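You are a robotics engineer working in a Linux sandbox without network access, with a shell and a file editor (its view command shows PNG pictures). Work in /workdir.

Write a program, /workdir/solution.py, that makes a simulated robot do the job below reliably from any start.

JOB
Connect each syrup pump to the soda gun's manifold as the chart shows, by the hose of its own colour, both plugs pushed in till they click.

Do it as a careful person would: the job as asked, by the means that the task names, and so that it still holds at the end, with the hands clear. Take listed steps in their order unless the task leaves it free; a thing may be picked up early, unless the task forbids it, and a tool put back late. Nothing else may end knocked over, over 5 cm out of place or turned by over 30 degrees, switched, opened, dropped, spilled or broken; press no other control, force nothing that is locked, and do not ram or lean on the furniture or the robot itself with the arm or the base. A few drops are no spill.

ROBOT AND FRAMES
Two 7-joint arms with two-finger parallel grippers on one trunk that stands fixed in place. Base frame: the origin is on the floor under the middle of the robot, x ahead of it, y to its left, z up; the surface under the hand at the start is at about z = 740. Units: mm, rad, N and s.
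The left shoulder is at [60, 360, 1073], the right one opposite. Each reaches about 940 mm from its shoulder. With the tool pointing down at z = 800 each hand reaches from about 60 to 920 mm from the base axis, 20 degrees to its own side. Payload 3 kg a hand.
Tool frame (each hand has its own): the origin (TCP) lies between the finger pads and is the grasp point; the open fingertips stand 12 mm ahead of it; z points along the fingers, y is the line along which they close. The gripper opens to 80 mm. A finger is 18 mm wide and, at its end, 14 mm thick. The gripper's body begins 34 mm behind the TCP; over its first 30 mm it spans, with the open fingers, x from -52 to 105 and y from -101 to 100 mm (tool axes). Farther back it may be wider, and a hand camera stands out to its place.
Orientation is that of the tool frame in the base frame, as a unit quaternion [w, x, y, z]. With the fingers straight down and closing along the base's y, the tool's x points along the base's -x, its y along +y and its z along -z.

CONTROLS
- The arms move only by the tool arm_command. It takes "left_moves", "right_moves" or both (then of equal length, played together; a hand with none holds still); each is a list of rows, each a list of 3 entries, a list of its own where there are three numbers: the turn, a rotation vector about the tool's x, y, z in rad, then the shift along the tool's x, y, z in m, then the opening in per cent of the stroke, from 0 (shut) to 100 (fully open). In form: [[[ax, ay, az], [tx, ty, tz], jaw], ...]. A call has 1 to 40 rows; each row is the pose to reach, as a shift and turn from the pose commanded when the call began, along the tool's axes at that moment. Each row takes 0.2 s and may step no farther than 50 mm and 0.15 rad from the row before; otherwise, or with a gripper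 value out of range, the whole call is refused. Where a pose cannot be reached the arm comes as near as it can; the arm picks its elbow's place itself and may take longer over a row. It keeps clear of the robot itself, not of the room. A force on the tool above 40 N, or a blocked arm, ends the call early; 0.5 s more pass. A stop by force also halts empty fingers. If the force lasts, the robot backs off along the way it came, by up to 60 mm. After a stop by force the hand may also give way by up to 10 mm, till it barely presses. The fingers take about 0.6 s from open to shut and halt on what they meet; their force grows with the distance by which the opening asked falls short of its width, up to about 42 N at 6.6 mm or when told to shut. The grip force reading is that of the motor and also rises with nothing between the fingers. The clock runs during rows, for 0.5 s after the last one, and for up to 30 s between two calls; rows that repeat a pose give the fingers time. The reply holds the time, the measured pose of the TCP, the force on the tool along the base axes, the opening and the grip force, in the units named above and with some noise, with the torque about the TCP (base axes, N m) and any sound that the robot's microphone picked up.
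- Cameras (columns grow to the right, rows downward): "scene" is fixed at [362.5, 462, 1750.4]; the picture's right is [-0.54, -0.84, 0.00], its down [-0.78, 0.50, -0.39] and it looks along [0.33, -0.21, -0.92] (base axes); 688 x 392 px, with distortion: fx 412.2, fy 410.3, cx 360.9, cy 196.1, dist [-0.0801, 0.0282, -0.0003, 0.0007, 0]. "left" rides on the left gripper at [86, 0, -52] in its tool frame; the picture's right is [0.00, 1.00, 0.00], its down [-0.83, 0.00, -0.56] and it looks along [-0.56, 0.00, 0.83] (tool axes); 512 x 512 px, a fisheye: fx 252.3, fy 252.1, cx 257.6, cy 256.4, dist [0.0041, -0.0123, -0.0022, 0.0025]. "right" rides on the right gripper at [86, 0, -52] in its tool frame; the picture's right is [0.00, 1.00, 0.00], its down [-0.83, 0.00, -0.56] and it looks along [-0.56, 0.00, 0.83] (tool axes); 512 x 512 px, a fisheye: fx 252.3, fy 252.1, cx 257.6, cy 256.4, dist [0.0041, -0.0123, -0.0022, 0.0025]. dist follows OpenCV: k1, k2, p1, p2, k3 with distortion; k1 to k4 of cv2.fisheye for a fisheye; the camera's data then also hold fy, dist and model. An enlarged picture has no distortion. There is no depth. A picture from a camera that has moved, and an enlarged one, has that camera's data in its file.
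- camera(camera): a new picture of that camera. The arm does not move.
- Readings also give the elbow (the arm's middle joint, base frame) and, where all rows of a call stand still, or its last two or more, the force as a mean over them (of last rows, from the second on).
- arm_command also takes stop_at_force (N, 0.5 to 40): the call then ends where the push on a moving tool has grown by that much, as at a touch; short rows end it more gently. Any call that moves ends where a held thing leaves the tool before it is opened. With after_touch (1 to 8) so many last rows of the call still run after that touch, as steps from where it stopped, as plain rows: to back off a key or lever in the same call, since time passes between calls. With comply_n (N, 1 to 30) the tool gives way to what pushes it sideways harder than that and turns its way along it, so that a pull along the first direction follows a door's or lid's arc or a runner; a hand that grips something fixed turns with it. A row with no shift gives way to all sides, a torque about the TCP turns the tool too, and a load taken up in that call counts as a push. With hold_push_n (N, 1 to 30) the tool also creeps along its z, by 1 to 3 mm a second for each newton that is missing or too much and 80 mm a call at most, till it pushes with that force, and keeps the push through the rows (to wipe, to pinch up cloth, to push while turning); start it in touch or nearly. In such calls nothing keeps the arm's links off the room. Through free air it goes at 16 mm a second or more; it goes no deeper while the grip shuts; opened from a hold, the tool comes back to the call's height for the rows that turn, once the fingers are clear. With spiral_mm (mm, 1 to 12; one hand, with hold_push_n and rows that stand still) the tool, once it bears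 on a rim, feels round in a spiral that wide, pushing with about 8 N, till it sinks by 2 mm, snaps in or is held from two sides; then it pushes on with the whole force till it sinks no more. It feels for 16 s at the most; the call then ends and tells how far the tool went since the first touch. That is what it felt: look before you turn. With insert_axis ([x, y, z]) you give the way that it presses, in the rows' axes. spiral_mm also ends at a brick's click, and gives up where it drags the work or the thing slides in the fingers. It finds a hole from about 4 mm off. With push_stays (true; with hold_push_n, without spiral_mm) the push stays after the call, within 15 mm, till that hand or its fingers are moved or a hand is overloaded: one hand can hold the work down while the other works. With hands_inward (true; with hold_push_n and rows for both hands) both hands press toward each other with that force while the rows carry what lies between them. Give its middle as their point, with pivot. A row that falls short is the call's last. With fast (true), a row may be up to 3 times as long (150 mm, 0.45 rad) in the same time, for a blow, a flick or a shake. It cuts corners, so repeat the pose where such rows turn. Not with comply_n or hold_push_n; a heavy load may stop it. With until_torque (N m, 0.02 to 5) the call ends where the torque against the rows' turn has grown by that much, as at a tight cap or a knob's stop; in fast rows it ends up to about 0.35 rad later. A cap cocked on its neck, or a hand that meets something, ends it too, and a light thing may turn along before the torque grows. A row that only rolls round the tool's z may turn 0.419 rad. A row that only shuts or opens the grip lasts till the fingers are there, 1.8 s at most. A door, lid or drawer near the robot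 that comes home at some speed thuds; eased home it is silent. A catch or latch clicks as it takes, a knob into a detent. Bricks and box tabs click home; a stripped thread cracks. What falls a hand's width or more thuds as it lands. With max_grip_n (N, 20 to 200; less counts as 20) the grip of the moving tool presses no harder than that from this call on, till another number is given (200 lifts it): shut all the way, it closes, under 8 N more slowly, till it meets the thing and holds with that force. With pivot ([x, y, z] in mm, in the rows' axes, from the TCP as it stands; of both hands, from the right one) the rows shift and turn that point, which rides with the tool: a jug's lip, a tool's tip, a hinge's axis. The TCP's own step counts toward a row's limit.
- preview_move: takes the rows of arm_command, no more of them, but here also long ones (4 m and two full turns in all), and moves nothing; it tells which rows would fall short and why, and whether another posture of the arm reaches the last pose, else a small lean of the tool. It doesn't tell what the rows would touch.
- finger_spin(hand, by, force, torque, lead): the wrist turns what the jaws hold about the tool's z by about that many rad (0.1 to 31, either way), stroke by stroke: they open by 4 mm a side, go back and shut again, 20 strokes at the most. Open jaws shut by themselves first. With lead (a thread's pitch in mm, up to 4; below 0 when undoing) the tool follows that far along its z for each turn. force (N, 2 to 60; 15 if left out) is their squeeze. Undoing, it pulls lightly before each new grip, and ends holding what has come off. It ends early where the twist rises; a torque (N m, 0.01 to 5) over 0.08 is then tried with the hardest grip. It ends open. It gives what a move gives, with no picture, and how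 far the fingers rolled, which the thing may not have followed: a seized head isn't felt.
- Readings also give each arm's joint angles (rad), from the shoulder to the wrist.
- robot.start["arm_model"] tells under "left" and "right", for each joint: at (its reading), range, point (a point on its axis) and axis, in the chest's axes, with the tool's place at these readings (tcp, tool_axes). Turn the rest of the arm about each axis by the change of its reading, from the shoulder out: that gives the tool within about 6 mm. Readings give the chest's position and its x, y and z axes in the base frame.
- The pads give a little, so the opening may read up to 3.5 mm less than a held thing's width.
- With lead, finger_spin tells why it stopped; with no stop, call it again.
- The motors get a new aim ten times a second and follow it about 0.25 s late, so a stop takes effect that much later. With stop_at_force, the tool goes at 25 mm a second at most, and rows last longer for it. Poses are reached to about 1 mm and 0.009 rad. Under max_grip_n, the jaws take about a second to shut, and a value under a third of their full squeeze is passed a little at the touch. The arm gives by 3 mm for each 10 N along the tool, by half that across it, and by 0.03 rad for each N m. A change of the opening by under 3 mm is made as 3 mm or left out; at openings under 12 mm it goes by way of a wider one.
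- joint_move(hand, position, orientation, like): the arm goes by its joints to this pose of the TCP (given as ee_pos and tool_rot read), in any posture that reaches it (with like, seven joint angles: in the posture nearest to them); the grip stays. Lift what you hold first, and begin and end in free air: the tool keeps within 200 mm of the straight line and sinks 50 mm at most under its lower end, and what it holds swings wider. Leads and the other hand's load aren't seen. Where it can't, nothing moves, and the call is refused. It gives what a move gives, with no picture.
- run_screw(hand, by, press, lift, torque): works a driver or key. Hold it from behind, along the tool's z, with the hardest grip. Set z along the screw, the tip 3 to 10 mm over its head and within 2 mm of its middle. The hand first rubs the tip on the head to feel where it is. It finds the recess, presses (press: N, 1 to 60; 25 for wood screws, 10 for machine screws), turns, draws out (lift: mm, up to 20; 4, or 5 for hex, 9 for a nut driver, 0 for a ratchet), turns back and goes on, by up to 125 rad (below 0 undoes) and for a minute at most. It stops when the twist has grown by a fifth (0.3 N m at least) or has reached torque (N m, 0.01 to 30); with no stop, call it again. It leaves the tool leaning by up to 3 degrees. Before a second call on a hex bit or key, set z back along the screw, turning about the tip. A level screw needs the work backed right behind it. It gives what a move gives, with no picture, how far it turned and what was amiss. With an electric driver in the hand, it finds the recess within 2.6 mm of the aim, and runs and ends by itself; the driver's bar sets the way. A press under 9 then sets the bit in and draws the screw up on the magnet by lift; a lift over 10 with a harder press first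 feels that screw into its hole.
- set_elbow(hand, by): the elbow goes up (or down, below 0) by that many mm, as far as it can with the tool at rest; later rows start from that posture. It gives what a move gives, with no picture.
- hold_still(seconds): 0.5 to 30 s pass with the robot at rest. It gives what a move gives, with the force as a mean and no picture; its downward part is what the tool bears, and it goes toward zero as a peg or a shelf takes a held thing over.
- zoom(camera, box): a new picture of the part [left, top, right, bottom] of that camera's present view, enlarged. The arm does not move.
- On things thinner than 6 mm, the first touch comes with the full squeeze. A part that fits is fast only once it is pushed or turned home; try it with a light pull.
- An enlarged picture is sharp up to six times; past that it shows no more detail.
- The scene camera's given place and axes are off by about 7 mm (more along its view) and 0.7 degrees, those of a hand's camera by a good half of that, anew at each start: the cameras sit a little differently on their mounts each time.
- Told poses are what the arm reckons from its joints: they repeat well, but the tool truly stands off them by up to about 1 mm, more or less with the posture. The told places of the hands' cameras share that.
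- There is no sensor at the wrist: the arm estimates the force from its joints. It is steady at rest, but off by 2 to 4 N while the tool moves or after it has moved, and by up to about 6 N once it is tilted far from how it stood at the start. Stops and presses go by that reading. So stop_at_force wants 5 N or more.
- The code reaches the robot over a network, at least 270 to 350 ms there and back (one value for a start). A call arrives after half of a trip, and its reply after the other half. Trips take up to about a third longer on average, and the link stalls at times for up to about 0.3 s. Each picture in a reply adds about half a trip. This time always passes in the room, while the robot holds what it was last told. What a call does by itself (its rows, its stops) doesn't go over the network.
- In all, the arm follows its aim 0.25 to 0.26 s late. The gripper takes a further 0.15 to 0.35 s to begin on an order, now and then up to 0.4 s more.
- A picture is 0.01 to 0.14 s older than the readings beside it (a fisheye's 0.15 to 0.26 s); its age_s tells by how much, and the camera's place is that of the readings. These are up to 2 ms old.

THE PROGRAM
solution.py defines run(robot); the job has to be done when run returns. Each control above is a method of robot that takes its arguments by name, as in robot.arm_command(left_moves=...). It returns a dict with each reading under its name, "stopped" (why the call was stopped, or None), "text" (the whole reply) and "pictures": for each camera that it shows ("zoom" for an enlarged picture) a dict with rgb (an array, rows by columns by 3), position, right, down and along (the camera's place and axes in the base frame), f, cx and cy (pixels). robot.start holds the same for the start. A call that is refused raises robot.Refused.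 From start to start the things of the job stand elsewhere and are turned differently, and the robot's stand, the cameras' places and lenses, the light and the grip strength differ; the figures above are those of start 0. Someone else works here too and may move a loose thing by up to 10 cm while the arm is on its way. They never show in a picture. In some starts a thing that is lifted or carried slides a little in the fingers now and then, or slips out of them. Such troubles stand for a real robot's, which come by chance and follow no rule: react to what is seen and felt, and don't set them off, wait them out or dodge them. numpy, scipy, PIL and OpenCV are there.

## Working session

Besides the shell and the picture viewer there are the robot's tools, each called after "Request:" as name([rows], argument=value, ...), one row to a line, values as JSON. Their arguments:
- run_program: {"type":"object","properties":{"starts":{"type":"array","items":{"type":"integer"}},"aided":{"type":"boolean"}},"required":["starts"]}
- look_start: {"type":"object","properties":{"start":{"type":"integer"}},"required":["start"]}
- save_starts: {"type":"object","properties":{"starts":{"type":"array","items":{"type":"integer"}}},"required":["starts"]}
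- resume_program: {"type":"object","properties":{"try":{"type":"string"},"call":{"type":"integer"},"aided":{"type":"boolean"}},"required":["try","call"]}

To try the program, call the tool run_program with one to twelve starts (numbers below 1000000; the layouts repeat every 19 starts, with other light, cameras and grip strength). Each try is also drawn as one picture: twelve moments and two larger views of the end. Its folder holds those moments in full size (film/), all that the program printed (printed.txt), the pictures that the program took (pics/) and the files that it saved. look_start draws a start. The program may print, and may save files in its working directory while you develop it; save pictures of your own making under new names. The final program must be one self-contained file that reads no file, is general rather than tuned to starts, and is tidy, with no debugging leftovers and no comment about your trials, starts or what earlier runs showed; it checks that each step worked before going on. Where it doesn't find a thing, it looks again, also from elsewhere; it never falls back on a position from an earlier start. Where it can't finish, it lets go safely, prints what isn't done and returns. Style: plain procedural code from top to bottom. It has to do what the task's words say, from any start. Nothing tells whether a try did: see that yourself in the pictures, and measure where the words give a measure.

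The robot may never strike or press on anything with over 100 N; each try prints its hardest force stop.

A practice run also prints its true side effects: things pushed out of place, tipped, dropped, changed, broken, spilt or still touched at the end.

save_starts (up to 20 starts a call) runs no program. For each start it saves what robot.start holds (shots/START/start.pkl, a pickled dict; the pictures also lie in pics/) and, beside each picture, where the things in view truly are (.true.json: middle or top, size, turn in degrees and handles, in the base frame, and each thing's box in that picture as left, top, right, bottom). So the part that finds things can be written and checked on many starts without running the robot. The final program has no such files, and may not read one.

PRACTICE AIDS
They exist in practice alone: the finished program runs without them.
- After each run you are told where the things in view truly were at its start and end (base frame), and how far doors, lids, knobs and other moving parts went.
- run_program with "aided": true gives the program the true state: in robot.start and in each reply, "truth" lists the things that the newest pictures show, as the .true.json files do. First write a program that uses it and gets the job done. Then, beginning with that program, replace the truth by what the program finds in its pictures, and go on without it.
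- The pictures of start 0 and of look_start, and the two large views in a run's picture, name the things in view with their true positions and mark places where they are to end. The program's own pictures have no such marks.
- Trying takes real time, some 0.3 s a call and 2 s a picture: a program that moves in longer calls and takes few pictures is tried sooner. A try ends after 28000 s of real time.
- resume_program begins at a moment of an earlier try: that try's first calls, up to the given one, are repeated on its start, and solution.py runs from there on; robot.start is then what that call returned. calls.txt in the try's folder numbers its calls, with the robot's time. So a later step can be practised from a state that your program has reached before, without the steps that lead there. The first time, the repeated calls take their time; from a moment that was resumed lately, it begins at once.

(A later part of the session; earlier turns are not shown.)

```bash
cd /workdir && ls && wc -l src/*.py && cat build.sh && cat src/a_head.py src/b_sockets.py
```

```text
base.py
build.sh
cal.pkl
ev.py
geo.py
inhand.pkl
kin.py
lg.sh
m0.py
mkres.py
mont.py
moves.pkl
o1.txt
o2.txt
p1.py
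p2.py
pics
prog.py
runs
shots
sl.sh
sl2.sh
solution.py
src
src_011
src_012
src_013
st.sh
start0
sub.py
t1.py
t10.py
t11.py
t12.py
t2.py
t3.py
t4.py
t5.py
t6.py
t7.py
t8.py
t9.py
u1.py
u10.py
u11.py
u12.py
u13.py
u14.py
u15.py
u2.py
u3.py
u4.py
u5.py
u6.py
u7.py
u8.py
u9.py
v
  272 src/a_head.py
  199 src/b_sockets.py
  258 src/c_table.py
  291 src/d_plan.py
  280 src/e_act.py
   66 src/z_dev.py
 1366 total
#!/bin/bash
cd /workdir
python3 - "$1" <<'P'
import sys
parts=[open(f'src/{n}.py').read().strip('\n') for n in ('a_head','b_sockets','c_table','d_plan','e_act')]
s='\n\n\n'.join(parts)+'\n'
open('prog.py','w').write(s)
open('solution.py','w').write(s if sys.argv[1]=='final' else s+open('src/z_dev.py').read())
P
python3 -m pyflakes prog.py 2>/dev/null; python3 -c "import prog"; wc -l prog.py
"""Connect five syrup pumps to the soda gun's manifold as the chart shows.

The left hand does the work. It finds the sockets, calibrates its camera on them and reads the
chart. Then it repeats: look at the counter, choose one step, do it. A step plugs in one plug,
or first makes room for the hand by moving a plug or raking a hose away from the boxes.
Lengths are in mm, angles in degrees, positions in the base frame.
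"""
from itertools import islice, product

import cv2
import numpy as np
from scipy import ndimage, sparse
from scipy.optimize import least_squares, linear_sum_assignment
from scipy.sparse.csgraph import dijkstra
from scipy.spatial.transform import Rotation

COLOURS = ('red', 'yellow', 'green', 'blue', 'white')
ROUGH_TABLE = 740.0
UP = np.array([0.0, 0.0, 1.0])
AHEAD = np.array([1.0, 0.0, 0.0])

PLUG_RADIUS = 8.5      # half the width of a plug's eight-sided body
PLUG_HALF = 14.5       # half the length of that body
STEM = 14.0            # the metal stem that goes into a socket
HOSE_HEIGHT = 7.0
HOSE_SPAN = 506.0      # from plug to plug along a hose
BENT_SPAN = 397.0      # from the bend in front of a socket to the hose's other plug
BEND_DEPTH = 115.0     # how far that bend lies from the boxes

PITCH = 20.0           # the fingers lean towards the stem, so that the hand clears the boxes
GRIP_BACK = 3.5        # the TCP lies this far behind the middle of a gripped plug ...
GRIP_ABOVE = 6.9       # ... and this far above its axis
GRIP_OPENING = 25.0
HOSE_OPENING = 18.0
FULL_GRIP = 1.0        # a grip raised by no more than this holds a plug well enough to push it in
LIGHT_GRIP = 7.5       # a grip raised by no more than this holds it well enough to move it
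WIDE = 80.0
CAMERA_PLACE = np.array([86.0, 0.0, -52.0])
CAMERA_AIM = np.array([-0.66, 0.0, 0.75])
EASY_POSTURE = np.array([0.8, 0.6, -0.8, 2.2, 0.4, 0.7, 0.0])

NEAR_LANE = 104.0      # the least distance from the boxes at which the hand can grip a plug
FIRST_LANE = 128.0     # a comfortable distance for the first hose
LATER_LANE = 164.0     # the same once plugs stand out of the boxes
LANE_WIDTH = 40.0
EDGE_MARGIN = 38.0     # nothing is laid down nearer than this to the counter's front edge
RAKE_MARGIN = 120.0    # no rake ends nearer to it than this, since it pushes other hoses along
CLEARLY_SEEN = 0.45    # how well a plug's outline has to match the picture
MOST_STEPS = 60


# ---------------------------------------------------------------- geometry

def heading(yaw):
    return np.array([np.cos(np.radians(yaw)), np.sin(np.radians(yaw)), 0.0])


def orientation(yaw, pitch, roll=0.0):
    """Fingers down, leaning by pitch towards the heading; roll turns about that heading."""
    turn = Rotation.from_euler('ZXY', [yaw, roll, -pitch], degrees=True)
    return turn.as_matrix() @ np.diag([-1.0, 1.0, -1.0])


def unit(vector):
    return vector / (np.linalg.norm(vector) + 1e-9)


def turn_vector(matrix):
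    return Rotation.from_matrix(matrix).as_rotvec()


def ramp(value, start, end):
    return np.clip((value - start) / (end - start), 0, 1)


def peak(values):
    """Row and column of the largest value, to a fraction of a cell."""
    inner = values[1:-1, 1:-1]
    i, j = np.add(np.unravel_index(inner.argmax(), inner.shape), 1)

    def vertex(before, at, after):
        return np.clip((before - after) / min(2 * (before - 2 * at + after), -1e-9), -1, 1)
    return i + vertex(*values[i - 1:i + 2, j]), j + vertex(*values[i, j - 1:j + 2])


# ---------------------------------------------------------------- the arm

def call(job, control, **arguments):
    reply = getattr(job['robot'], control)(**arguments)
    job['now'] = reply
    if heard(job, 'pop'):
        job['doubtful'] |= job['plugged']
    return reply


def heard(job, sound):
    lines = job['now'].get('text', '').split('\n')
    return any(line.startswith('heard') and sound in line for line in lines)


def pose(job, hand='left'):
    w, x, y, z = job['now'][hand + '_tool_rot']
    return np.array(job['now'][hand + '_ee_pos'], float), Rotation.from_quat([x, y, z, w]).as_matrix()


def holding(job):
    return 13.0 < job['now']['left_opening'] < 19.5


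def move(job, stations, opening, step=40.0, rest=0, hand='left', **guards):
    """Go in straight lines through (position, orientation) stations; True if the last is reached."""
    origin, frame = pose(job, hand)
    rows, (at, axes) = [], (origin, frame)
    for number, (to, to_axes) in enumerate(stations):
        turn = turn_vector(axes.T @ to_axes)
        count = max(1, int(np.ceil(max(np.linalg.norm(to - at) / step, np.linalg.norm(turn) / 0.13))))
        if rows and len(rows) + count + rest > 40:
            return (move(job, stations[:number], opening, step, 0, hand, **guards)
                    and move(job, stations[number:], opening, step, rest, hand, **guards))
        for part in np.arange(1, count + 1) / count:
            between = axes @ Rotation.from_rotvec(turn * part).as_matrix()
            shift = frame.T @ (at + (to - at) * part - origin) / 1000
            rows.append([turn_vector(frame.T @ between).tolist(), shift.tolist(), opening / WIDE * 100])
        at, axes = to, to_axes
    reply = call(job, 'arm_command', **{hand + '_moves': rows + [rows[-1]] * rest}, **guards)
    return not reply['stopped'] and np.linalg.norm(pose(job, hand)[0] - at) < 8


def nudge(job, shift, opening, step=40.0, rest=0, **guards):
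    at, axes = pose(job)
    return move(job, [(at + shift, axes)], opening, step, rest, **guards)


def set_fingers(job, opening):
    nudge(job, np.zeros(3), opening, rest=1)


def arm_chain(job, angles):
    """TCP, tool axes, and each joint's place and axis at these joint angles."""
    model = job['arm']
    axes, origin, places, spindles = np.eye(3), job['chest'], [], []
    for point, axis, change in zip(np.array(model['point']), np.array(model['axis']), angles - model['at']):
        places.append(axes @ point + origin)
        spindles.append(axes @ axis)
        turn = cv2.Rodrigues(axis / np.linalg.norm(axis) * change)[0]
        origin, axes = origin + axes @ (point - turn @ point), axes @ turn
    return axes @ model['tcp'] + origin, axes @ np.transpose(model['tool_axes']), np.array(places), np.array(spindles)


def pose_error(chain, at, axes):
    return np.r_[at - chain[0], 300 * cv2.Rodrigues(axes @ chain[1].T)[0].ravel()]


def follow(job, angles, stations):
    """The joint angles that the arm passes on straight lines through these stations."""
    passed = [angles]
    for to, to_axes in stations:
        at, axes = arm_chain(job, angles)[:2]
        turn = turn_vector(axes.T @ to_axes)
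        count = 1 + int(max(np.linalg.norm(to - at) / 40, np.linalg.norm(turn) / 0.12))
        for part in np.repeat(np.arange(1, count + 1) / count, 2):
            chain = arm_chain(job, angles)
            error = pose_error(chain, at + (to - at) * part, axes @ cv2.Rodrigues(turn * part)[0])
            rates = np.c_[np.cross(chain[3], chain[0] - chain[2]), 300 * chain[3]].T
            angles = angles + rates.T @ np.linalg.solve(rates @ rates.T + 100 * np.eye(6), error)
            passed.append(angles)
    return np.array(passed)


def best_posture(job, at, axes, stations):
    """A posture from which the coming stations keep the joints in range and the elbow off the wall."""
    low, high = np.transpose(job['arm']['range'])
    low[:2] = -0.4, 0.05
    choices = []
    for elbow in (150, 185, 220, 255, 290):
        def misfit(angles):
            chain = arm_chain(job, angles)
            return np.r_[pose_error(chain, at, axes), 0.3 * (angles - EASY_POSTURE), 0.05 * (chain[2][3, 1] - elbow)]
        angles = least_squares(misfit, EASY_POSTURE, bounds=(low + 0.1, high - 0.1), max_nfev=40).x
        passed = follow(job, angles, stations)
        spare = np.minimum(passed - low, high - passed).min()
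        elbows = np.array([arm_chain(job, a)[2][3, 1] for a in passed[::2]])
        cost = (max(0, elbows.max() - job['wall'] + 175) / 15 + max(0, 140 - elbows.min()) / 40
                + 8 * max(0, 0.3 - spare) + 0.2 * np.abs(angles - job['now']['left_joint angles'])[:3].sum())
        choices.append((cost, elbow, angles))
    return min(choices)[2]


def travel(job, stations):
    """Go by the joints to a free place high over the first station, in a posture fit for all of them."""
    def high_over(at):
        return np.array([np.clip(at[0], 450, job['face'] - 110), min(at[1], job['wall'] - 190), max(at[2], job['table'] + 190)])
    at, axes = pose(job)
    if np.linalg.norm(high_over(at) - at) > 15:
        move(job, [(at + max(0, job['table'] + 140 - at[2]) * UP, axes), (high_over(at), axes)], job['now']['left_opening'] * 0.99)
    at, axes = high_over(stations[0][0]), stations[0][1]
    x, y, z, w = Rotation.from_matrix(axes).as_quat().tolist()
    like = best_posture(job, at, axes, stations).tolist()
    try:
        call(job, 'joint_move', hand='left', position=at.tolist(), orientation=[w, x, y, z], like=like)
    except job['robot'].Refused:
        move(job, [(at, axes)], WIDE)


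# ---------------------------------------------------------------- the hand's camera

def take_view(job):
    picture = job['robot'].camera(camera='left')['pictures']['left']
    return dict(rgb=np.asarray(picture['rgb'], np.float32), at=np.array(picture['position'], float),
                axes=np.array([picture['right'], picture['down'], picture['along']], float),
                lens=(picture['f'], picture['fy'], picture['cx'], picture['cy']), dist=np.array(picture['dist']))


def remounted(view, mount):
    """The view with the error of the camera's mount (a shift and a turn) taken out."""
    return dict(view, at=view['at'] + mount[:3] @ view['axes'],
                axes=Rotation.from_rotvec(mount[3:]).as_matrix() @ view['axes'])


def view_from(job, station, opening=WIDE):
    move(job, [station], opening, rest=1)
    return remounted(take_view(job), job['mount'])


def project(view, points):
    local = (points - view['at']) @ view['axes'].T
    radius = np.maximum(np.hypot(local[..., 0], local[..., 1]), 1e-9)
    angle = np.minimum(np.arctan2(radius, local[..., 2]), 1.3)
    scale = angle * np.polyval(np.r_[view['dist'][::-1], 1], angle ** 2) / radius
    return local[..., :2] * scale[..., None] * view['lens'][:2] + view['lens'][2:]


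def sample(view, points):
    """The picture's colours at a grid of points in the room."""
    pixels = project(view, points).astype(np.float32)
    return cv2.remap(view['rgb'], pixels[..., 0], pixels[..., 1], cv2.INTER_LINEAR)


def upright_grid(x, ys, zs):
    y, z = np.meshgrid(ys, zs)
    return np.stack([np.full(y.shape, x), y, z], -1)


def level_grid(xs, ys, z):
    x, y = np.meshgrid(xs, ys, indexing='ij')
    return np.stack([x, y, np.full(x.shape, z)], -1)


def tint(image):
    """Redness and blueness, whatever the brightness."""
    logs = np.log(image + 3)
    return logs[..., [0, 2]] - logs[..., 1:2]


def paint(image, wood, cell_size=1.0):
    """How much each point looks like each hose colour, and like anything grey, against the wood."""
    image = cv2.GaussianBlur(image, (0, 0), 0.8 / cell_size)
    red, blue = np.moveaxis(tint(image) - wood, -1, 0)
    shares = dict(red=ramp(red, 0.15, 0.5),
                  yellow=ramp(-blue, 0.22, 0.5) * ramp(red, -0.4, -0.2) * ramp(red, 0.35, 0.2),
                  green=ramp(-red, 0.25, 0.65) * ramp(blue, 0.2, 0.05),
                  blue=ramp(blue, 0.35, 0.6) * ramp(-red, 0.15, 0.3))
    grey = ramp(blue, 0.08, 0.2) * ramp(-red, 0.03, 0.11)
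    around = cv2.medianBlur(np.clip(image[..., 1], 0, 255).astype(np.uint8), int(45 / cell_size) | 1)
    lighter = np.log((image[..., 1] + 3) / (around + 3.0))
    near_blue = ndimage.maximum_filter(shares['blue'], int(5 / cell_size) | 1)
    shares['yellow'] *= ramp(lighter, -0.25, 0.0)
    shares['white'] = grey * ramp(lighter, -0.1, 0.2) * (1 - near_blue)
    shares['grey'] = grey * (1 - shares['blue'])
    return {name: share.astype(np.float32) for name, share in shares.items()}


# ---------------------------------------------------------------- the sockets
# A row of five sockets is (x, y, z of the middle one, spacing). Row 0 is the one on the left.

def row_points(row):
    x, y, z, spacing = row
    return np.array([[x, y + k * spacing, z] for k in (2, 1, 0, -1, -2)])


def hole_contrast(image, cell_size):
    """How much darker a socket-sized disc is than the darkest quarter, and the whole, of its rim."""
    light = np.log(image.max(-1) + 12)
    reach = int(np.ceil(10 / cell_size))
    a, b = np.mgrid[-reach:reach + 1, -reach:reach + 1] * cell_size
    radius = np.hypot(a, b)

    def mean(weights):
        return cv2.filter2D(light, -1, (weights / weights.sum()).astype(np.float32))

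    def within(limit):
        return np.clip((limit - radius) / cell_size + 0.5, 0, 1)
    rim = within(9.5) - within(5.5)
    quarters = [mean(rim * side) for side in (a >= abs(b), -a >= abs(b), b >= abs(a), -b >= abs(a))]
    disc = mean(within(4.0))
    return np.min(quarters, 0) - disc, np.mean(quarters, 0) - disc


def rough_rows(views):
    """Sweep an upright plane over the counter for two rows of five dark holes."""
    ys, zs = np.arange(-200, 760, 2.0), ROUGH_TABLE + np.arange(40, 61, 2.0)
    found = np.zeros((len(ys), 5))
    for x in np.arange(540, 920, 5.0):
        contrasts = [hole_contrast(sample(view, upright_grid(x, ys, zs)), 2.0)[0] for view in views]
        holes = np.mean([np.clip(ndimage.maximum_filter(c, 3), 0, 0.5) for c in contrasts], 0)
        for spacing in range(36, 50, 2):
            five = np.array([np.roll(holes, k * spacing // 2, 1) for k in range(-2, 3)])
            score = cv2.GaussianBlur(five.mean(0) + five.min(0), (0, 0), 1) / 2
            rows = np.c_[score.max(0), np.full(len(ys), x), ys, zs[score.argmax(0)], np.full(len(ys), spacing)]
            found = np.where(rows[:, :1] > found[:, :1], rows, found)
    first = found[found[:, 0].argmax()]
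    rest = found[(abs(ys - first[2]) > 200) & (abs(found[:, 1] - first[1]) < 45)]
    if not len(rest) or rest[:, 0].max() < 0.08:
        return None
    return np.array(sorted([first[1:], rest[rest[:, 0].argmax(), 1:]], key=lambda row: -row[1]))


def spot_holes(view, row, reach):
    """(number, pixel) of the row's holes that show clearly within reach of where they should be."""
    offsets = np.arange(-reach - 10, reach + 10.1, 0.5)
    points = row_points(row)
    contrasts = [hole_contrast(sample(view, upright_grid(x, y + offsets, z + offsets)), 0.5) for x, y, z in points]
    together = sum(np.clip(least, 0, 0.6) for least, _ in contrasts)[20:-20, 20:-20]
    top, left = np.add(np.unravel_index(together.argmax(), together.shape), 14)
    spots = []
    for number, (point, (least, mean)) in enumerate(zip(points, contrasts)):
        i, j = np.add(peak(mean[top:top + 13, left:left + 13]), (top, left))
        hole = point + [0, offsets[0] + j / 2, offsets[0] + i / 2]
        pixel, ray, index = project(view, hole), hole - view['at'], (round(i), round(j))
        if (least[index] > max(0.15, 0.6 * mean[index]) and ray[0] > 0.5 * np.linalg.norm(ray)
                and np.linalg.norm(pixel - view['lens'][2:]) < 235):
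            spots.append((number, pixel))
    return spots if len(spots) >= 3 else []


def adjust(sightings, rows, mount):
    """The rows and the camera's mount that best explain all sightings, and the misfits in mm."""
    guess = np.r_[mount, rows.ravel()]

    def misfit(values):
        parts = [values[:3] / 8, values[3:6] / 0.015, (values[6:] - guess[6:]) / 30]
        for view, side, spots in sightings:
            if spots:
                points = row_points(values[6:].reshape(2, 4)[side])[[number for number, _ in spots]]
                error = project(remounted(view, values[:6]), points) - [pixel for _, pixel in spots]
                parts.append((error * np.linalg.norm(points - view['at'], axis=1)[:, None] / view['lens'][0]).ravel())
        return np.concatenate(parts)
    fit = least_squares(misfit, guess, loss='soft_l1', x_scale=[1] * 3 + [0.005] * 3 + [1] * 8)
    return fit.x[6:].reshape(2, 4), fit.x[:6], fit.fun[14:]


def calibrate(job, rows, views):
    """Look at both rows from several sides and distances; True if that fixes them and the camera's mount."""
    looks = (((235, 0, 27, 0), (300, 35, 15, 0), (235, 0, -3, 0), (235, 10, 22, 25)),
             ((235, 0, 27, 0), (300, -35, 15, 0), (235, 0, 22, -25), (260, 35, 22, 15)))
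    mount, sightings = np.zeros(6), []
    job['face_views'] = [[], []]
    for side in (0, 1):
        for number in range(len(looks[side])):
            stations = [(rows[side, :3] - orientation(*angles) @ (distance * CAMERA_AIM + CAMERA_PLACE), orientation(*angles))
                        for distance, *angles in looks[side]]
            if number == 0:
                travel(job, stations)
            move(job, [stations[number]], WIDE, rest=1)
            view = take_view(job)
            job['face_views'][side].append(view)
            sightings.append((view, side, spot_holes(remounted(view, mount), rows[side], 17)))
            rows, mount, _ = adjust(sightings, rows, mount)
    for reach in (9, 4):
        sightings = [(view, side, spot_holes(remounted(view, mount), rows[side], reach))
                     for view in views + sum(job['face_views'], []) for side in (0, 1)]
        rows, mount, misfits = adjust(sightings, rows, mount)
    job['rows'], job['mount'] = rows, mount
    whole = [sum(len(spots) == 5 for _, s, spots in sightings if s == side) for side in (0, 1)]
    return min(whole) >= 3 and misfits.std() < 0.6


def find_sockets(job):
    for x, y, z in ((450, 320, 960), (400, 260, 1020), (500, 380, 990)):
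        stations = [(np.array([x, y - shift, z], float), orientation(0, 14)) for shift in (0, 190)]
        travel(job, stations)
        job['mount'] = np.zeros(6)
        views = [view_from(job, station) for station in stations]
        rows = rough_rows(views)
        if rows is not None:
            job['face'], job['wall'] = rows[:, 0].min(), row_points(rows[0])[0, 1] + 100
            if calibrate(job, rows, views):
                job['face'] = job['rows'][:, 0].mean()
                return
    raise RuntimeError('the sockets were not found')


# ---------------------------------------------------------------- labels and chart

def match_colours(shares):
    """For five patches and their shares of paint: which patch has which colour; None if unclear."""
    table = np.array([[patch[colour].mean() for colour in COLOURS[:4]] for patch in shares])
    table = np.c_[table, 0.3 - table.max(1)]
    colours, patches = linear_sum_assignment(-table.T)
    return dict(zip(COLOURS, patches)) if table[patches, colours].min() > 0.12 else None


def glyph(light):
    """A light figure on a dark ground, brought to a standard place and size."""
    low, high = np.percentile(light, (35, 98))
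    ink = ramp(light, low + 0.3 * (high - low), high + 1e-3)
    parts, count = ndimage.label(ink > 0.15)
    if count == 0:
        return np.zeros(625)
    ink = ink * (parts == 1 + ndimage.sum(ink, parts, range(1, count + 1)).argmax())
    places = np.indices(ink.shape).reshape(2, -1)
    middle = np.average(places, 1, ink.ravel())
    spread = np.sqrt(np.average((places - middle[:, None]) ** 2, 1, ink.ravel()))
    grid = np.mgrid[-2.4:2.4:25j, -2.4:2.4:25j].reshape(2, -1) * spread[:, None] + middle[:, None]
    figure = ndimage.gaussian_filter(ndimage.map_coordinates(ink, grid, order=1).reshape(25, 25), 1.0).ravel()
    return (figure - figure.mean()) / (np.linalg.norm(figure - figure.mean()) + 1e-9)


def face_patches(job, side, ys, zs):
    """A patch of the box's face at each socket; the median over the views takes the fingers out."""
    views = [remounted(view, job['mount']) for view in job['face_views'][side]]
    return [np.median([sample(view, upright_grid(x, y + ys, z + zs)) for view in views], 0).astype(np.float32)
            for x, y, z in row_points(job['rows'][side])]


def chart_entries(job, view):
    """For each colour the figure at the end of its line on the chart; None if the chart is unclear."""
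    up, across = np.meshgrid(np.arange(380, -60, -1.0), job['rows'][:, 1].mean() + np.arange(420, -320, -1.0), indexing='ij')
    image = sample(view, np.stack([job['face'] + 130 + 0.56 * up, across, job['table'] + 40 + 0.83 * up], -1))
    light = image.max(-1)
    paper = ndimage.minimum_filter(ndimage.maximum_filter(image.min(-1), (45, 75)), (45, 75))
    dark = ndimage.binary_fill_holes(ndimage.binary_opening(light < 0.6 * paper, np.ones((2, 2))))
    dark = ndimage.binary_opening(ndimage.binary_closing(dark, np.ones((1, 25))), np.ones((15, 30)))
    plates = [(rows, columns) for rows, columns in ndimage.find_objects(ndimage.label(dark)[0])
              if 18 < rows.stop - rows.start < 45 and 38 < columns.stop - columns.start < 85]
    for _, columns in plates:
        column = [plate for plate in plates if abs(plate[1].start - columns.start) < 18]
        if len(column) == 5 and columns.start > 200:
            shares = paint(image, job['wood'])
            lines = [{c: shares[c][rows, max(0, cols.start - 270):cols.start] for c in COLOURS} for rows, cols in column]
            order = match_colours(lines)
            return order and {c: glyph(light[column[order[c]]][2:-2, 8:-8]) for c in COLOURS}
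    return None


def read_chart(job):
    """Set job['sockets']: for each colour its socket in the left row and in the right one."""
    near = np.arange(-15, 15.1)
    labels = [match_colours([paint(patch, job['wood']) for patch in face_patches(job, side, near, near)]) for side in (0, 1)]
    if bool(labels[0]) == bool(labels[1]):
        raise RuntimeError('the pumps could not be told from the manifold')
    pump = 0 if labels[0] else 1
    patches = face_patches(job, 1 - pump, np.arange(17, -17, -0.5), np.arange(46, 15, -0.5))
    numbers = np.array([glyph(patch.max(-1)) for patch in patches])
    for back, left, height, pitch in ((130, 20, 320, 34), (110, -30, 340, 30), (170, 70, 300, 38), (90, 20, 280, 36)):
        at = np.array([job['face'] - back, job['rows'][:, 1].mean() + left, job['table'] + height])
        travel(job, [(at, orientation(0, pitch))])
        entries = chart_entries(job, view_from(job, (at, orientation(0, pitch))))
        if entries:
            likeness = np.array([entries[colour] for colour in COLOURS]) @ numbers.T
            lines, inlets = linear_sum_assignment(-likeness)
            if likeness[lines, inlets].min() > 0.6 and (likeness.argmax(1) == inlets).sum() >= 4:
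                job['sockets'] = {}
                for colour, inlet in zip(COLOURS, inlets):
                    job['sockets'][colour, pump] = row_points(job['rows'][pump])[labels[pump][colour]]
                    job['sockets'][colour, 1 - pump] = row_points(job['rows'][1 - pump])[inlet]
                job['names'] = {pump: 'pump', 1 - pump: 'manifold'}
                return
    raise RuntimeError('the chart could not be read')
```

```bash
cd /workdir && cat src/c_table.py
```

```text
# ---------------------------------------------------------------- the counter, seen from above
# Maps have 1 mm cells; their first axis is x (job['xs']) and their second y (job['ys']).

def cell(job, points):
    return tuple(np.clip(np.round(points[..., k] - job[axis][0]).astype(int), 0, len(job[axis]) - 1)
                 for k, axis in enumerate(('xs', 'ys')))


def overview(job, variant=0):
    """Two views that cover the counter; each variant takes them from somewhat other places."""
    back, left, height = ((120, 0, 240), (150, -35, 270), (95, 20, 215))[variant % 3]
    ys = (min(job['rows'][0, 1] + left, job['wall'] - 170), job['rows'][1, 1] - 25 + left)
    stations = [(np.array([job['face'] - back, y, job['table'] + height]), orientation(0, -20)) for y in ys]
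    stations.sort(key=lambda station: abs(station[0][1] - pose(job)[0][1]))
    travel(job, stations)
    return [view_from(job, station) for station in stations]


def top_view(job, views, height):
    grid = level_grid(job['xs'], job['ys'], job['table'] + height)
    weights = np.exp([-abs(job['ys'] - view['at'][1]) / 8 for view in views])
    weights = (weights / weights.sum(0))[:, None, :, None]
    return (weights * [sample(view, grid) for view in views]).sum(0).astype(np.float32)


def measure_counter(job, views):
    """Find the wood's tint, the front edge, the wall, the boxes and what else stands about."""
    rows = job['rows']
    xs = job['xs'] = round(job['face']) + np.arange(-420, 40.0)
    ys = job['ys'] = np.arange(round(rows[1, 1]) - 310, round(rows[0, 1]) + 260.0)
    image = top_view(job, views, 0)
    deep, wide = (xs > job['face'] - 250) & (xs < job['face'] - 30), (ys > rows[1, 1] - 80) & (ys < rows[0, 1] + 90)
    job['wood'] = np.median(tint(image[deep][:, wide]).reshape(-1, 2), 0)
    grey = paint(image, job['wood'])['grey']
    woody = np.median(np.log(image[:, wide, 0] + 3) - grey[:, wide], 1)
    job['front'] = xs[(ndimage.gaussian_filter1d(woody, 1.5, order=1) * (xs < job['face'] - 150)).argmax()]
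    rise = ndimage.gaussian_filter1d(np.median(grey[deep], 0), 2, order=1) * (ys > rows[0, 1] + 90)
    job['wall'] = max(ys[rise.argmax()] + 2, row_points(rows[0])[0, 1] + 100)
    job['boxes'] = np.zeros(grey.shape, bool)
    for x, y, _, spacing in rows:
        job['boxes'][np.ix_(xs > x - 3, abs(ys - y) < 2.5 * spacing + 7)] = True
    job['counter'] = (xs > job['front'])[:, None] & (xs < job['face'] + 25)[:, None] & (ys < job['wall'] - 5) & ~job['boxes']


def stamp(job, heights, at, yaw, back, ahead, half_width, height):
    """Raise a map to this height over a rectangle that lies along the heading."""
    along, across = heading(yaw), heading(yaw + 90)
    corners = np.array([at + a * along + b * half_width * across for a, b in ((-back, 1), (ahead, 1), (ahead, -1), (-back, -1))])
    area = cv2.fillConvexPoly(np.zeros(heights.shape, np.uint8), np.c_[cell(job, corners)[::-1]].astype(np.int32), 1)
    heights[area > 0] = np.maximum(heights[area > 0], height)


def band(job, path, width):
    """The cells along a path."""
    line = np.c_[cell(job, path)[::-1]].astype(np.int32)
    return cv2.polylines(np.zeros(job['counter'].shape, np.uint8), [line], False, 1, width) > 0


def plug_candidates(job, share):
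    """The places and axes that look most like a plug's body."""
    a, b = np.mgrid[-26:27:2, -26:27:2]
    share = cv2.GaussianBlur(share, (0, 0), 0.6)[::2, ::2]
    yaws, responses = np.arange(0, 180, 10), []
    for cos, sin, _ in map(heading, yaws):
        along, across = abs(a * cos + b * sin), abs(b * cos - a * sin)
        flanks = (along < 14) * ramp(across, 3, 4) * ramp(across, 8, 7)
        core = (along < 14) * ramp(across, 4, 3)
        beside = (along < 20) * ramp(across, 11, 12) * ramp(across, 16, 15)
        kernel = 0.8 * flanks / flanks.sum() + 0.2 * core / core.sum() - 0.6 * beside / beside.sum()
        responses.append(cv2.filter2D(share, -1, kernel.astype(np.float32)))
    best, which, plugs = np.max(responses, 0), np.argmax(responses, 0), []
    while len(plugs) < 5 and best.max() > 0.45:
        i, j = np.unravel_index(best.argmax(), best.shape)
        plugs.append(dict(at=np.array([job['xs'][2 * i], job['ys'][2 * j], job['table'] + PLUG_RADIUS]),
                          yaw=float(yaws[which[i, j]]), score=float(best[i, j])))
        best[max(i - 15, 0):i + 16, max(j - 15, 0):j + 16] = 0
    return plugs


def hose_paths(job, own, others, points):
    """The cheapest way between each two points: along the colour, else under other hoses."""
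    cost = (1 + (1 - cv2.GaussianBlur(own, (0, 0), 1.5)) * np.where(others > 0.4, 4, 30))[::2, ::2]
    height, width = cost.shape
    index = np.arange(cost.size).reshape(cost.shape)
    starts, ends, costs = [], [], []
    for down, right in ((0, 1), (1, 0), (1, 1), (1, -1)):
        starts.append(index[:height - down, max(0, -right):width - max(0, right)].ravel())
        ends.append(starts[-1] + down * width + right)
        costs.append((cost.flat[starts[-1]] + cost.flat[ends[-1]]) * np.hypot(down, right))
    graph = sparse.csr_matrix((np.concatenate(costs), (np.concatenate(starts), np.concatenate(ends))), (cost.size,) * 2)
    nodes = [index[tuple(k // 2 for k in cell(job, point))] for point in points]
    towards = dijkstra(graph, directed=False, indices=nodes, return_predecessors=True)[1]
    paths = {}
    for first, last in zip(*np.triu_indices(len(nodes), 1)):
        chain = [nodes[first]]
        while chain[-1] != nodes[last]:
            chain.append(towards[last, chain[-1]])
        i, j = np.divmod(chain, width)
        paths[first, last] = ndimage.uniform_filter1d(np.c_[job['xs'][2 * i], job['ys'][2 * j]], 5, 0, mode='nearest')
    return paths


def path_lengths(path):
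    return np.r_[0, np.linalg.norm(np.diff(path, axis=0), axis=1).cumsum()]


def path_slopes(path):
    return np.gradient(ndimage.uniform_filter1d(np.r_[path, path[-1:]], 9, 0, mode='nearest'), axis=0)[:-1]


def fit_plug(job, view, plug):
    """Refine a lying plug's place and heading by its outline as this camera would see it."""
    offsets = np.arange(-50, 50.1, 0.5)
    at, eye = plug['at'], view['at']
    share = paint(sample(view, level_grid(at[0] + offsets, at[1] + offsets, at[2])), job['wood'], 0.5)[plug['colour']]

    def outline(yaw, radius, start, end):
        angles = (np.arange(8) + 0.5) * np.pi / 4
        ring = 1.08 * radius * (np.outer(np.cos(angles), heading(yaw + 90)) + np.outer(np.sin(angles), UP))
        points = np.vstack([at + ring + along * heading(yaw) for along in (start, end)])
        points = eye + (points - eye) * ((at[2] - eye[2]) / (points[:, 2:] - eye[2]))
        hull = cv2.convexHull(np.round((points - at + 50)[:, 1::-1] * 32).astype(np.int32))
        return cv2.fillConvexPoly(np.zeros(share.shape, np.uint8), hull, 1, shift=4)
    turns, scores = np.arange(-15, 16, 3), []
    for yaw in plug['yaw'] + turns:
        body = outline(yaw, PLUG_RADIUS, -PLUG_HALF, PLUG_HALF)
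        bare = 1 - (outline(yaw, 5, -PLUG_HALF - 10, -PLUG_HALF) | outline(yaw, 4, PLUG_HALF, PLUG_HALF + STEM) & ~body)
        rim = cv2.dilate(body, cv2.getStructuringElement(cv2.MORPH_ELLIPSE, (13, 13))) - body
        kernel = (body * 1.0 - rim) * bare / (body * bare).sum()
        scores.append(cv2.matchTemplate(share, kernel[20:-20, 20:-20].astype(np.float32), cv2.TM_CCORR))
    tops = np.max(scores, (1, 2))
    i, j = peak(scores[tops.argmax()])
    turn = np.average(turns, weights=np.clip(tops - tops.max() + 0.02, 0, None))
    return dict(plug, at=at + [i / 2 - 10, j / 2 - 10, 0], yaw=(plug['yaw'] + turn + 180) % 360 - 180, score=tops.max())


def connected(job, colour):
    return {(colour, 0), (colour, 1)} <= job['plugged']


def find_hose(job, views, colour, low, high):
    """The lying plugs of a hose, each with its side and the hose's way from it; score 0 marks a hidden one."""
    free = [side for side in (0, 1) if (colour, side) not in job['plugged']]
    others = np.max([low[other] for other in COLOURS if other != colour], 0)
    plugs = plug_candidates(job, high[colour])

    def unseen(path):
        return (np.maximum(low[colour], others)[cell(job, path)] < 0.3).sum()
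    if len(free) == 2 and len(plugs) > 1:
        paths = hose_paths(job, low[colour], others, [plug['at'] for plug in plugs])
        doubts = {pair: unseen(path) / 40 + abs(path_lengths(path)[-1] - HOSE_SPAN) / 150
                  - sum(plugs[k]['score'] for k in pair) for pair, path in paths.items()}
        if min(doubts.values()) < 0:
            pair = min(doubts, key=doubts.get)
            ends = [dict(plugs[pair[0]], path=paths[pair]), dict(plugs[pair[1]], path=paths[pair][::-1])]
            ends.sort(key=lambda plug: -plug['at'][1])
            return [face_plug(job, views, dict(plug, colour=colour, side=side)) for side, plug in enumerate(ends)]
    seen = ndimage.binary_opening(low[colour] > 0.5, np.ones((3, 3)))
    parts = ndimage.label(ndimage.binary_dilation(seen, iterations=7))[0] * seen
    if not seen.any():
        return []
    body = level_grid(job['xs'], job['ys'], job['table'] + PLUG_RADIUS)[parts == 1 + np.bincount(parts[seen] - 1).argmax()]
    anchor = job['sockets'][colour, 1 - free[0]] - 10 * AHEAD if len(free) == 1 else body[body[:, 1].argsort()[len(body) // 2]]
    plugs.append(dict(at=body[np.linalg.norm(body - anchor, axis=1).argmax()], yaw=0.0, score=0.0))
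    paths = hose_paths(job, low[colour], others, [anchor] + [plug['at'] for plug in plugs])
    for k, plug in enumerate(plugs):
        plug.update(colour=colour, side=free[0] if len(free) == 1 else int(plug['at'][1] < anchor[1]), path=paths[0, k + 1][::-1])
    best = min(plugs, key=lambda plug: unseen(plug['path']) / 60 - path_lengths(plug['path'])[-1] / 1000 - plug['score'])
    best = face_plug(job, views, best) if best['score'] else best
    return [best if best['score'] > CLEARLY_SEEN else plugs[-1]]


def face_plug(job, views, plug):
    """The plug heading away from its hose, and measured in the nearer view."""
    behind = plug['path'][min(20, len(plug['path']) - 1)]
    if (plug['at'][:2] - behind) @ heading(plug['yaw'])[:2] < 0:
        plug = dict(plug, yaw=plug['yaw'] - 180)
    return fit_plug(job, min(views, key=lambda view: abs(view['at'][1] - plug['at'][1])), plug)


def note_crossings(job, plugs, shares):
    """For each plug, the other hoses that lie on its hose: where the two first cross, and wherever they do."""
    paths = {plug['colour']: plug['path'] for plug in plugs}

    def first_cover(plug, lower, upper):
        points = paths[lower][15:-15]
        points = points[(shares[upper][cell(job, points)] > 0.5) & (shares[lower][cell(job, points)] < 0.3)]
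        return np.linalg.norm(points - plug['at'][:2], axis=1).min() if len(points) > 2 else np.inf
    for plug in plugs:
        covers = [(other, first_cover(plug, plug['colour'], other), first_cover(plug, other, plug['colour'])) for other in paths]
        plug['first under'] = {other for other, under, over in covers if under < over}
        plug['wholly under'] = {other for other, under, over in covers if under < over == np.inf}


def hanging_part(job, colour, share, arch):
    """Height map of the stretch of a hose that hangs from its sockets."""
    ends = [job['sockets'][colour, side][1] for side in (0, 1) if (colour, side) in job['plugged']]
    span = (job['ys'] > min(ends, default=np.inf) - 110) & (job['ys'] < max(ends, default=0) + 110)
    loop = ndimage.binary_opening((share > 0.4) & span, np.ones((3, 3)))
    return ndimage.maximum_filter(loop, 3) * np.maximum(arch + 6, 16)


def read_counter(job, views):
    """The lying plugs; height maps of each hose, of the hanging loops and of all that must not be touched."""
    arch = HOSE_HEIGHT / 2 + (job['rows'][0, 2] - job['table'] - HOSE_HEIGHT / 2) * ramp(job['face'] - job['xs'], 190, 50)[:, None]
    low, high, aloft = [{name: share * job['counter'] for name, share in paint(top_view(job, views, height), job['wood']).items()}
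                        for height in (HOSE_HEIGHT / 2, PLUG_RADIUS, arch)]
    scene = dict(plugs=[], hoses={colour: hanging_part(job, colour, aloft[colour], arch) for colour in COLOURS})
    scene['loops'] = np.max(list(scene['hoses'].values()), 0)
    for colour in COLOURS:
        if not connected(job, colour):
            plugs = find_hose(job, views, colour, low, high)
            seen = ndimage.binary_opening(low[colour] > 0.5, np.ones((3, 3)))
            lying = seen & band(job, plugs[0]['path'], 15) | band(job, plugs[0]['path'], 3) if plugs else seen
            heights = scene['hoses'][colour] = np.maximum(scene['hoses'][colour], HOSE_HEIGHT * lying)
            for plug in plugs:
                stamp(job, heights, plug['at'], plug['yaw'], PLUG_HALF + 11, PLUG_HALF + STEM + 1, 6, 13.5)
                stamp(job, heights, plug['at'], plug['yaw'], PLUG_HALF + 1, PLUG_HALF + 1, PLUG_RADIUS + 1, 2 * PLUG_RADIUS)
            scene['plugs'] += plugs
    note_crossings(job, scene['plugs'], low)
    grey = low['grey'] * (ndimage.maximum_filter(scene['hoses']['white'], 9) <= HOSE_HEIGHT)
    scene['fixed'] = np.maximum(fixed_heights(job, grey), scene['loops'])
    return scene


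def fixed_heights(job, grey):
    xs, ys = job['xs'], job['ys']
    things = cv2.morphologyEx((grey > 0.35).astype(np.uint8), cv2.MORPH_OPEN, cv2.getStructuringElement(cv2.MORPH_ELLIPSE, (21, 21)))
    things[:, ys > job['rows'][1, 1] - 130] = 0
    heights = ndimage.maximum_filter(things, 15) * np.where(xs > job['face'] - 25, 110.0, 60.0)[:, None]
    heights[xs > job['face'] + 25] = np.where((ys < job['rows'][1, 1] - 108) & (ys > job['rows'][1, 1] - 215), 30, 112)
    heights[job['boxes']] = 112
    heights[:, ys > job['wall'] - 6] = 1000
    for key in job['plugged']:
        stamp(job, heights, job['sockets'][key], 0, 46, 0, 12, job['sockets'][key][2] - job['table'] + 10)
    return heights


def survey(job):
    """Look at the counter; from other places too while a plug is missing."""
    missing = 2 * len(COLOURS) - len(job['plugged'])
    scenes = []
    for variant in range(3):
        scenes.append(read_counter(job, overview(job, variant + job['setbacks'])))
        if sum(plug['score'] > CLEARLY_SEEN for plug in scenes[-1]['plugs']) == missing:
            break
    return max(scenes, key=lambda scene: sum(plug['score'] for plug in scene['plugs']))


def plugs_not_seen(job):
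    """The sockets at which no view shows a plug of the right colour."""
    unseen, offsets = set(job['sockets']), np.arange(-40, 41.0)
    for variant in range(3):
        for view, key in product(overview(job, variant) if unseen else [], sorted(unseen)):
            x, y, z = job['sockets'][key] + [-20, 0, 5]
            if paint(sample(view, level_grid(x + offsets, y + offsets, z)), job['wood'])[key[0]][34:47, 35:46].mean() > 0.7:
                unseen.discard(key)
    return unseen
```

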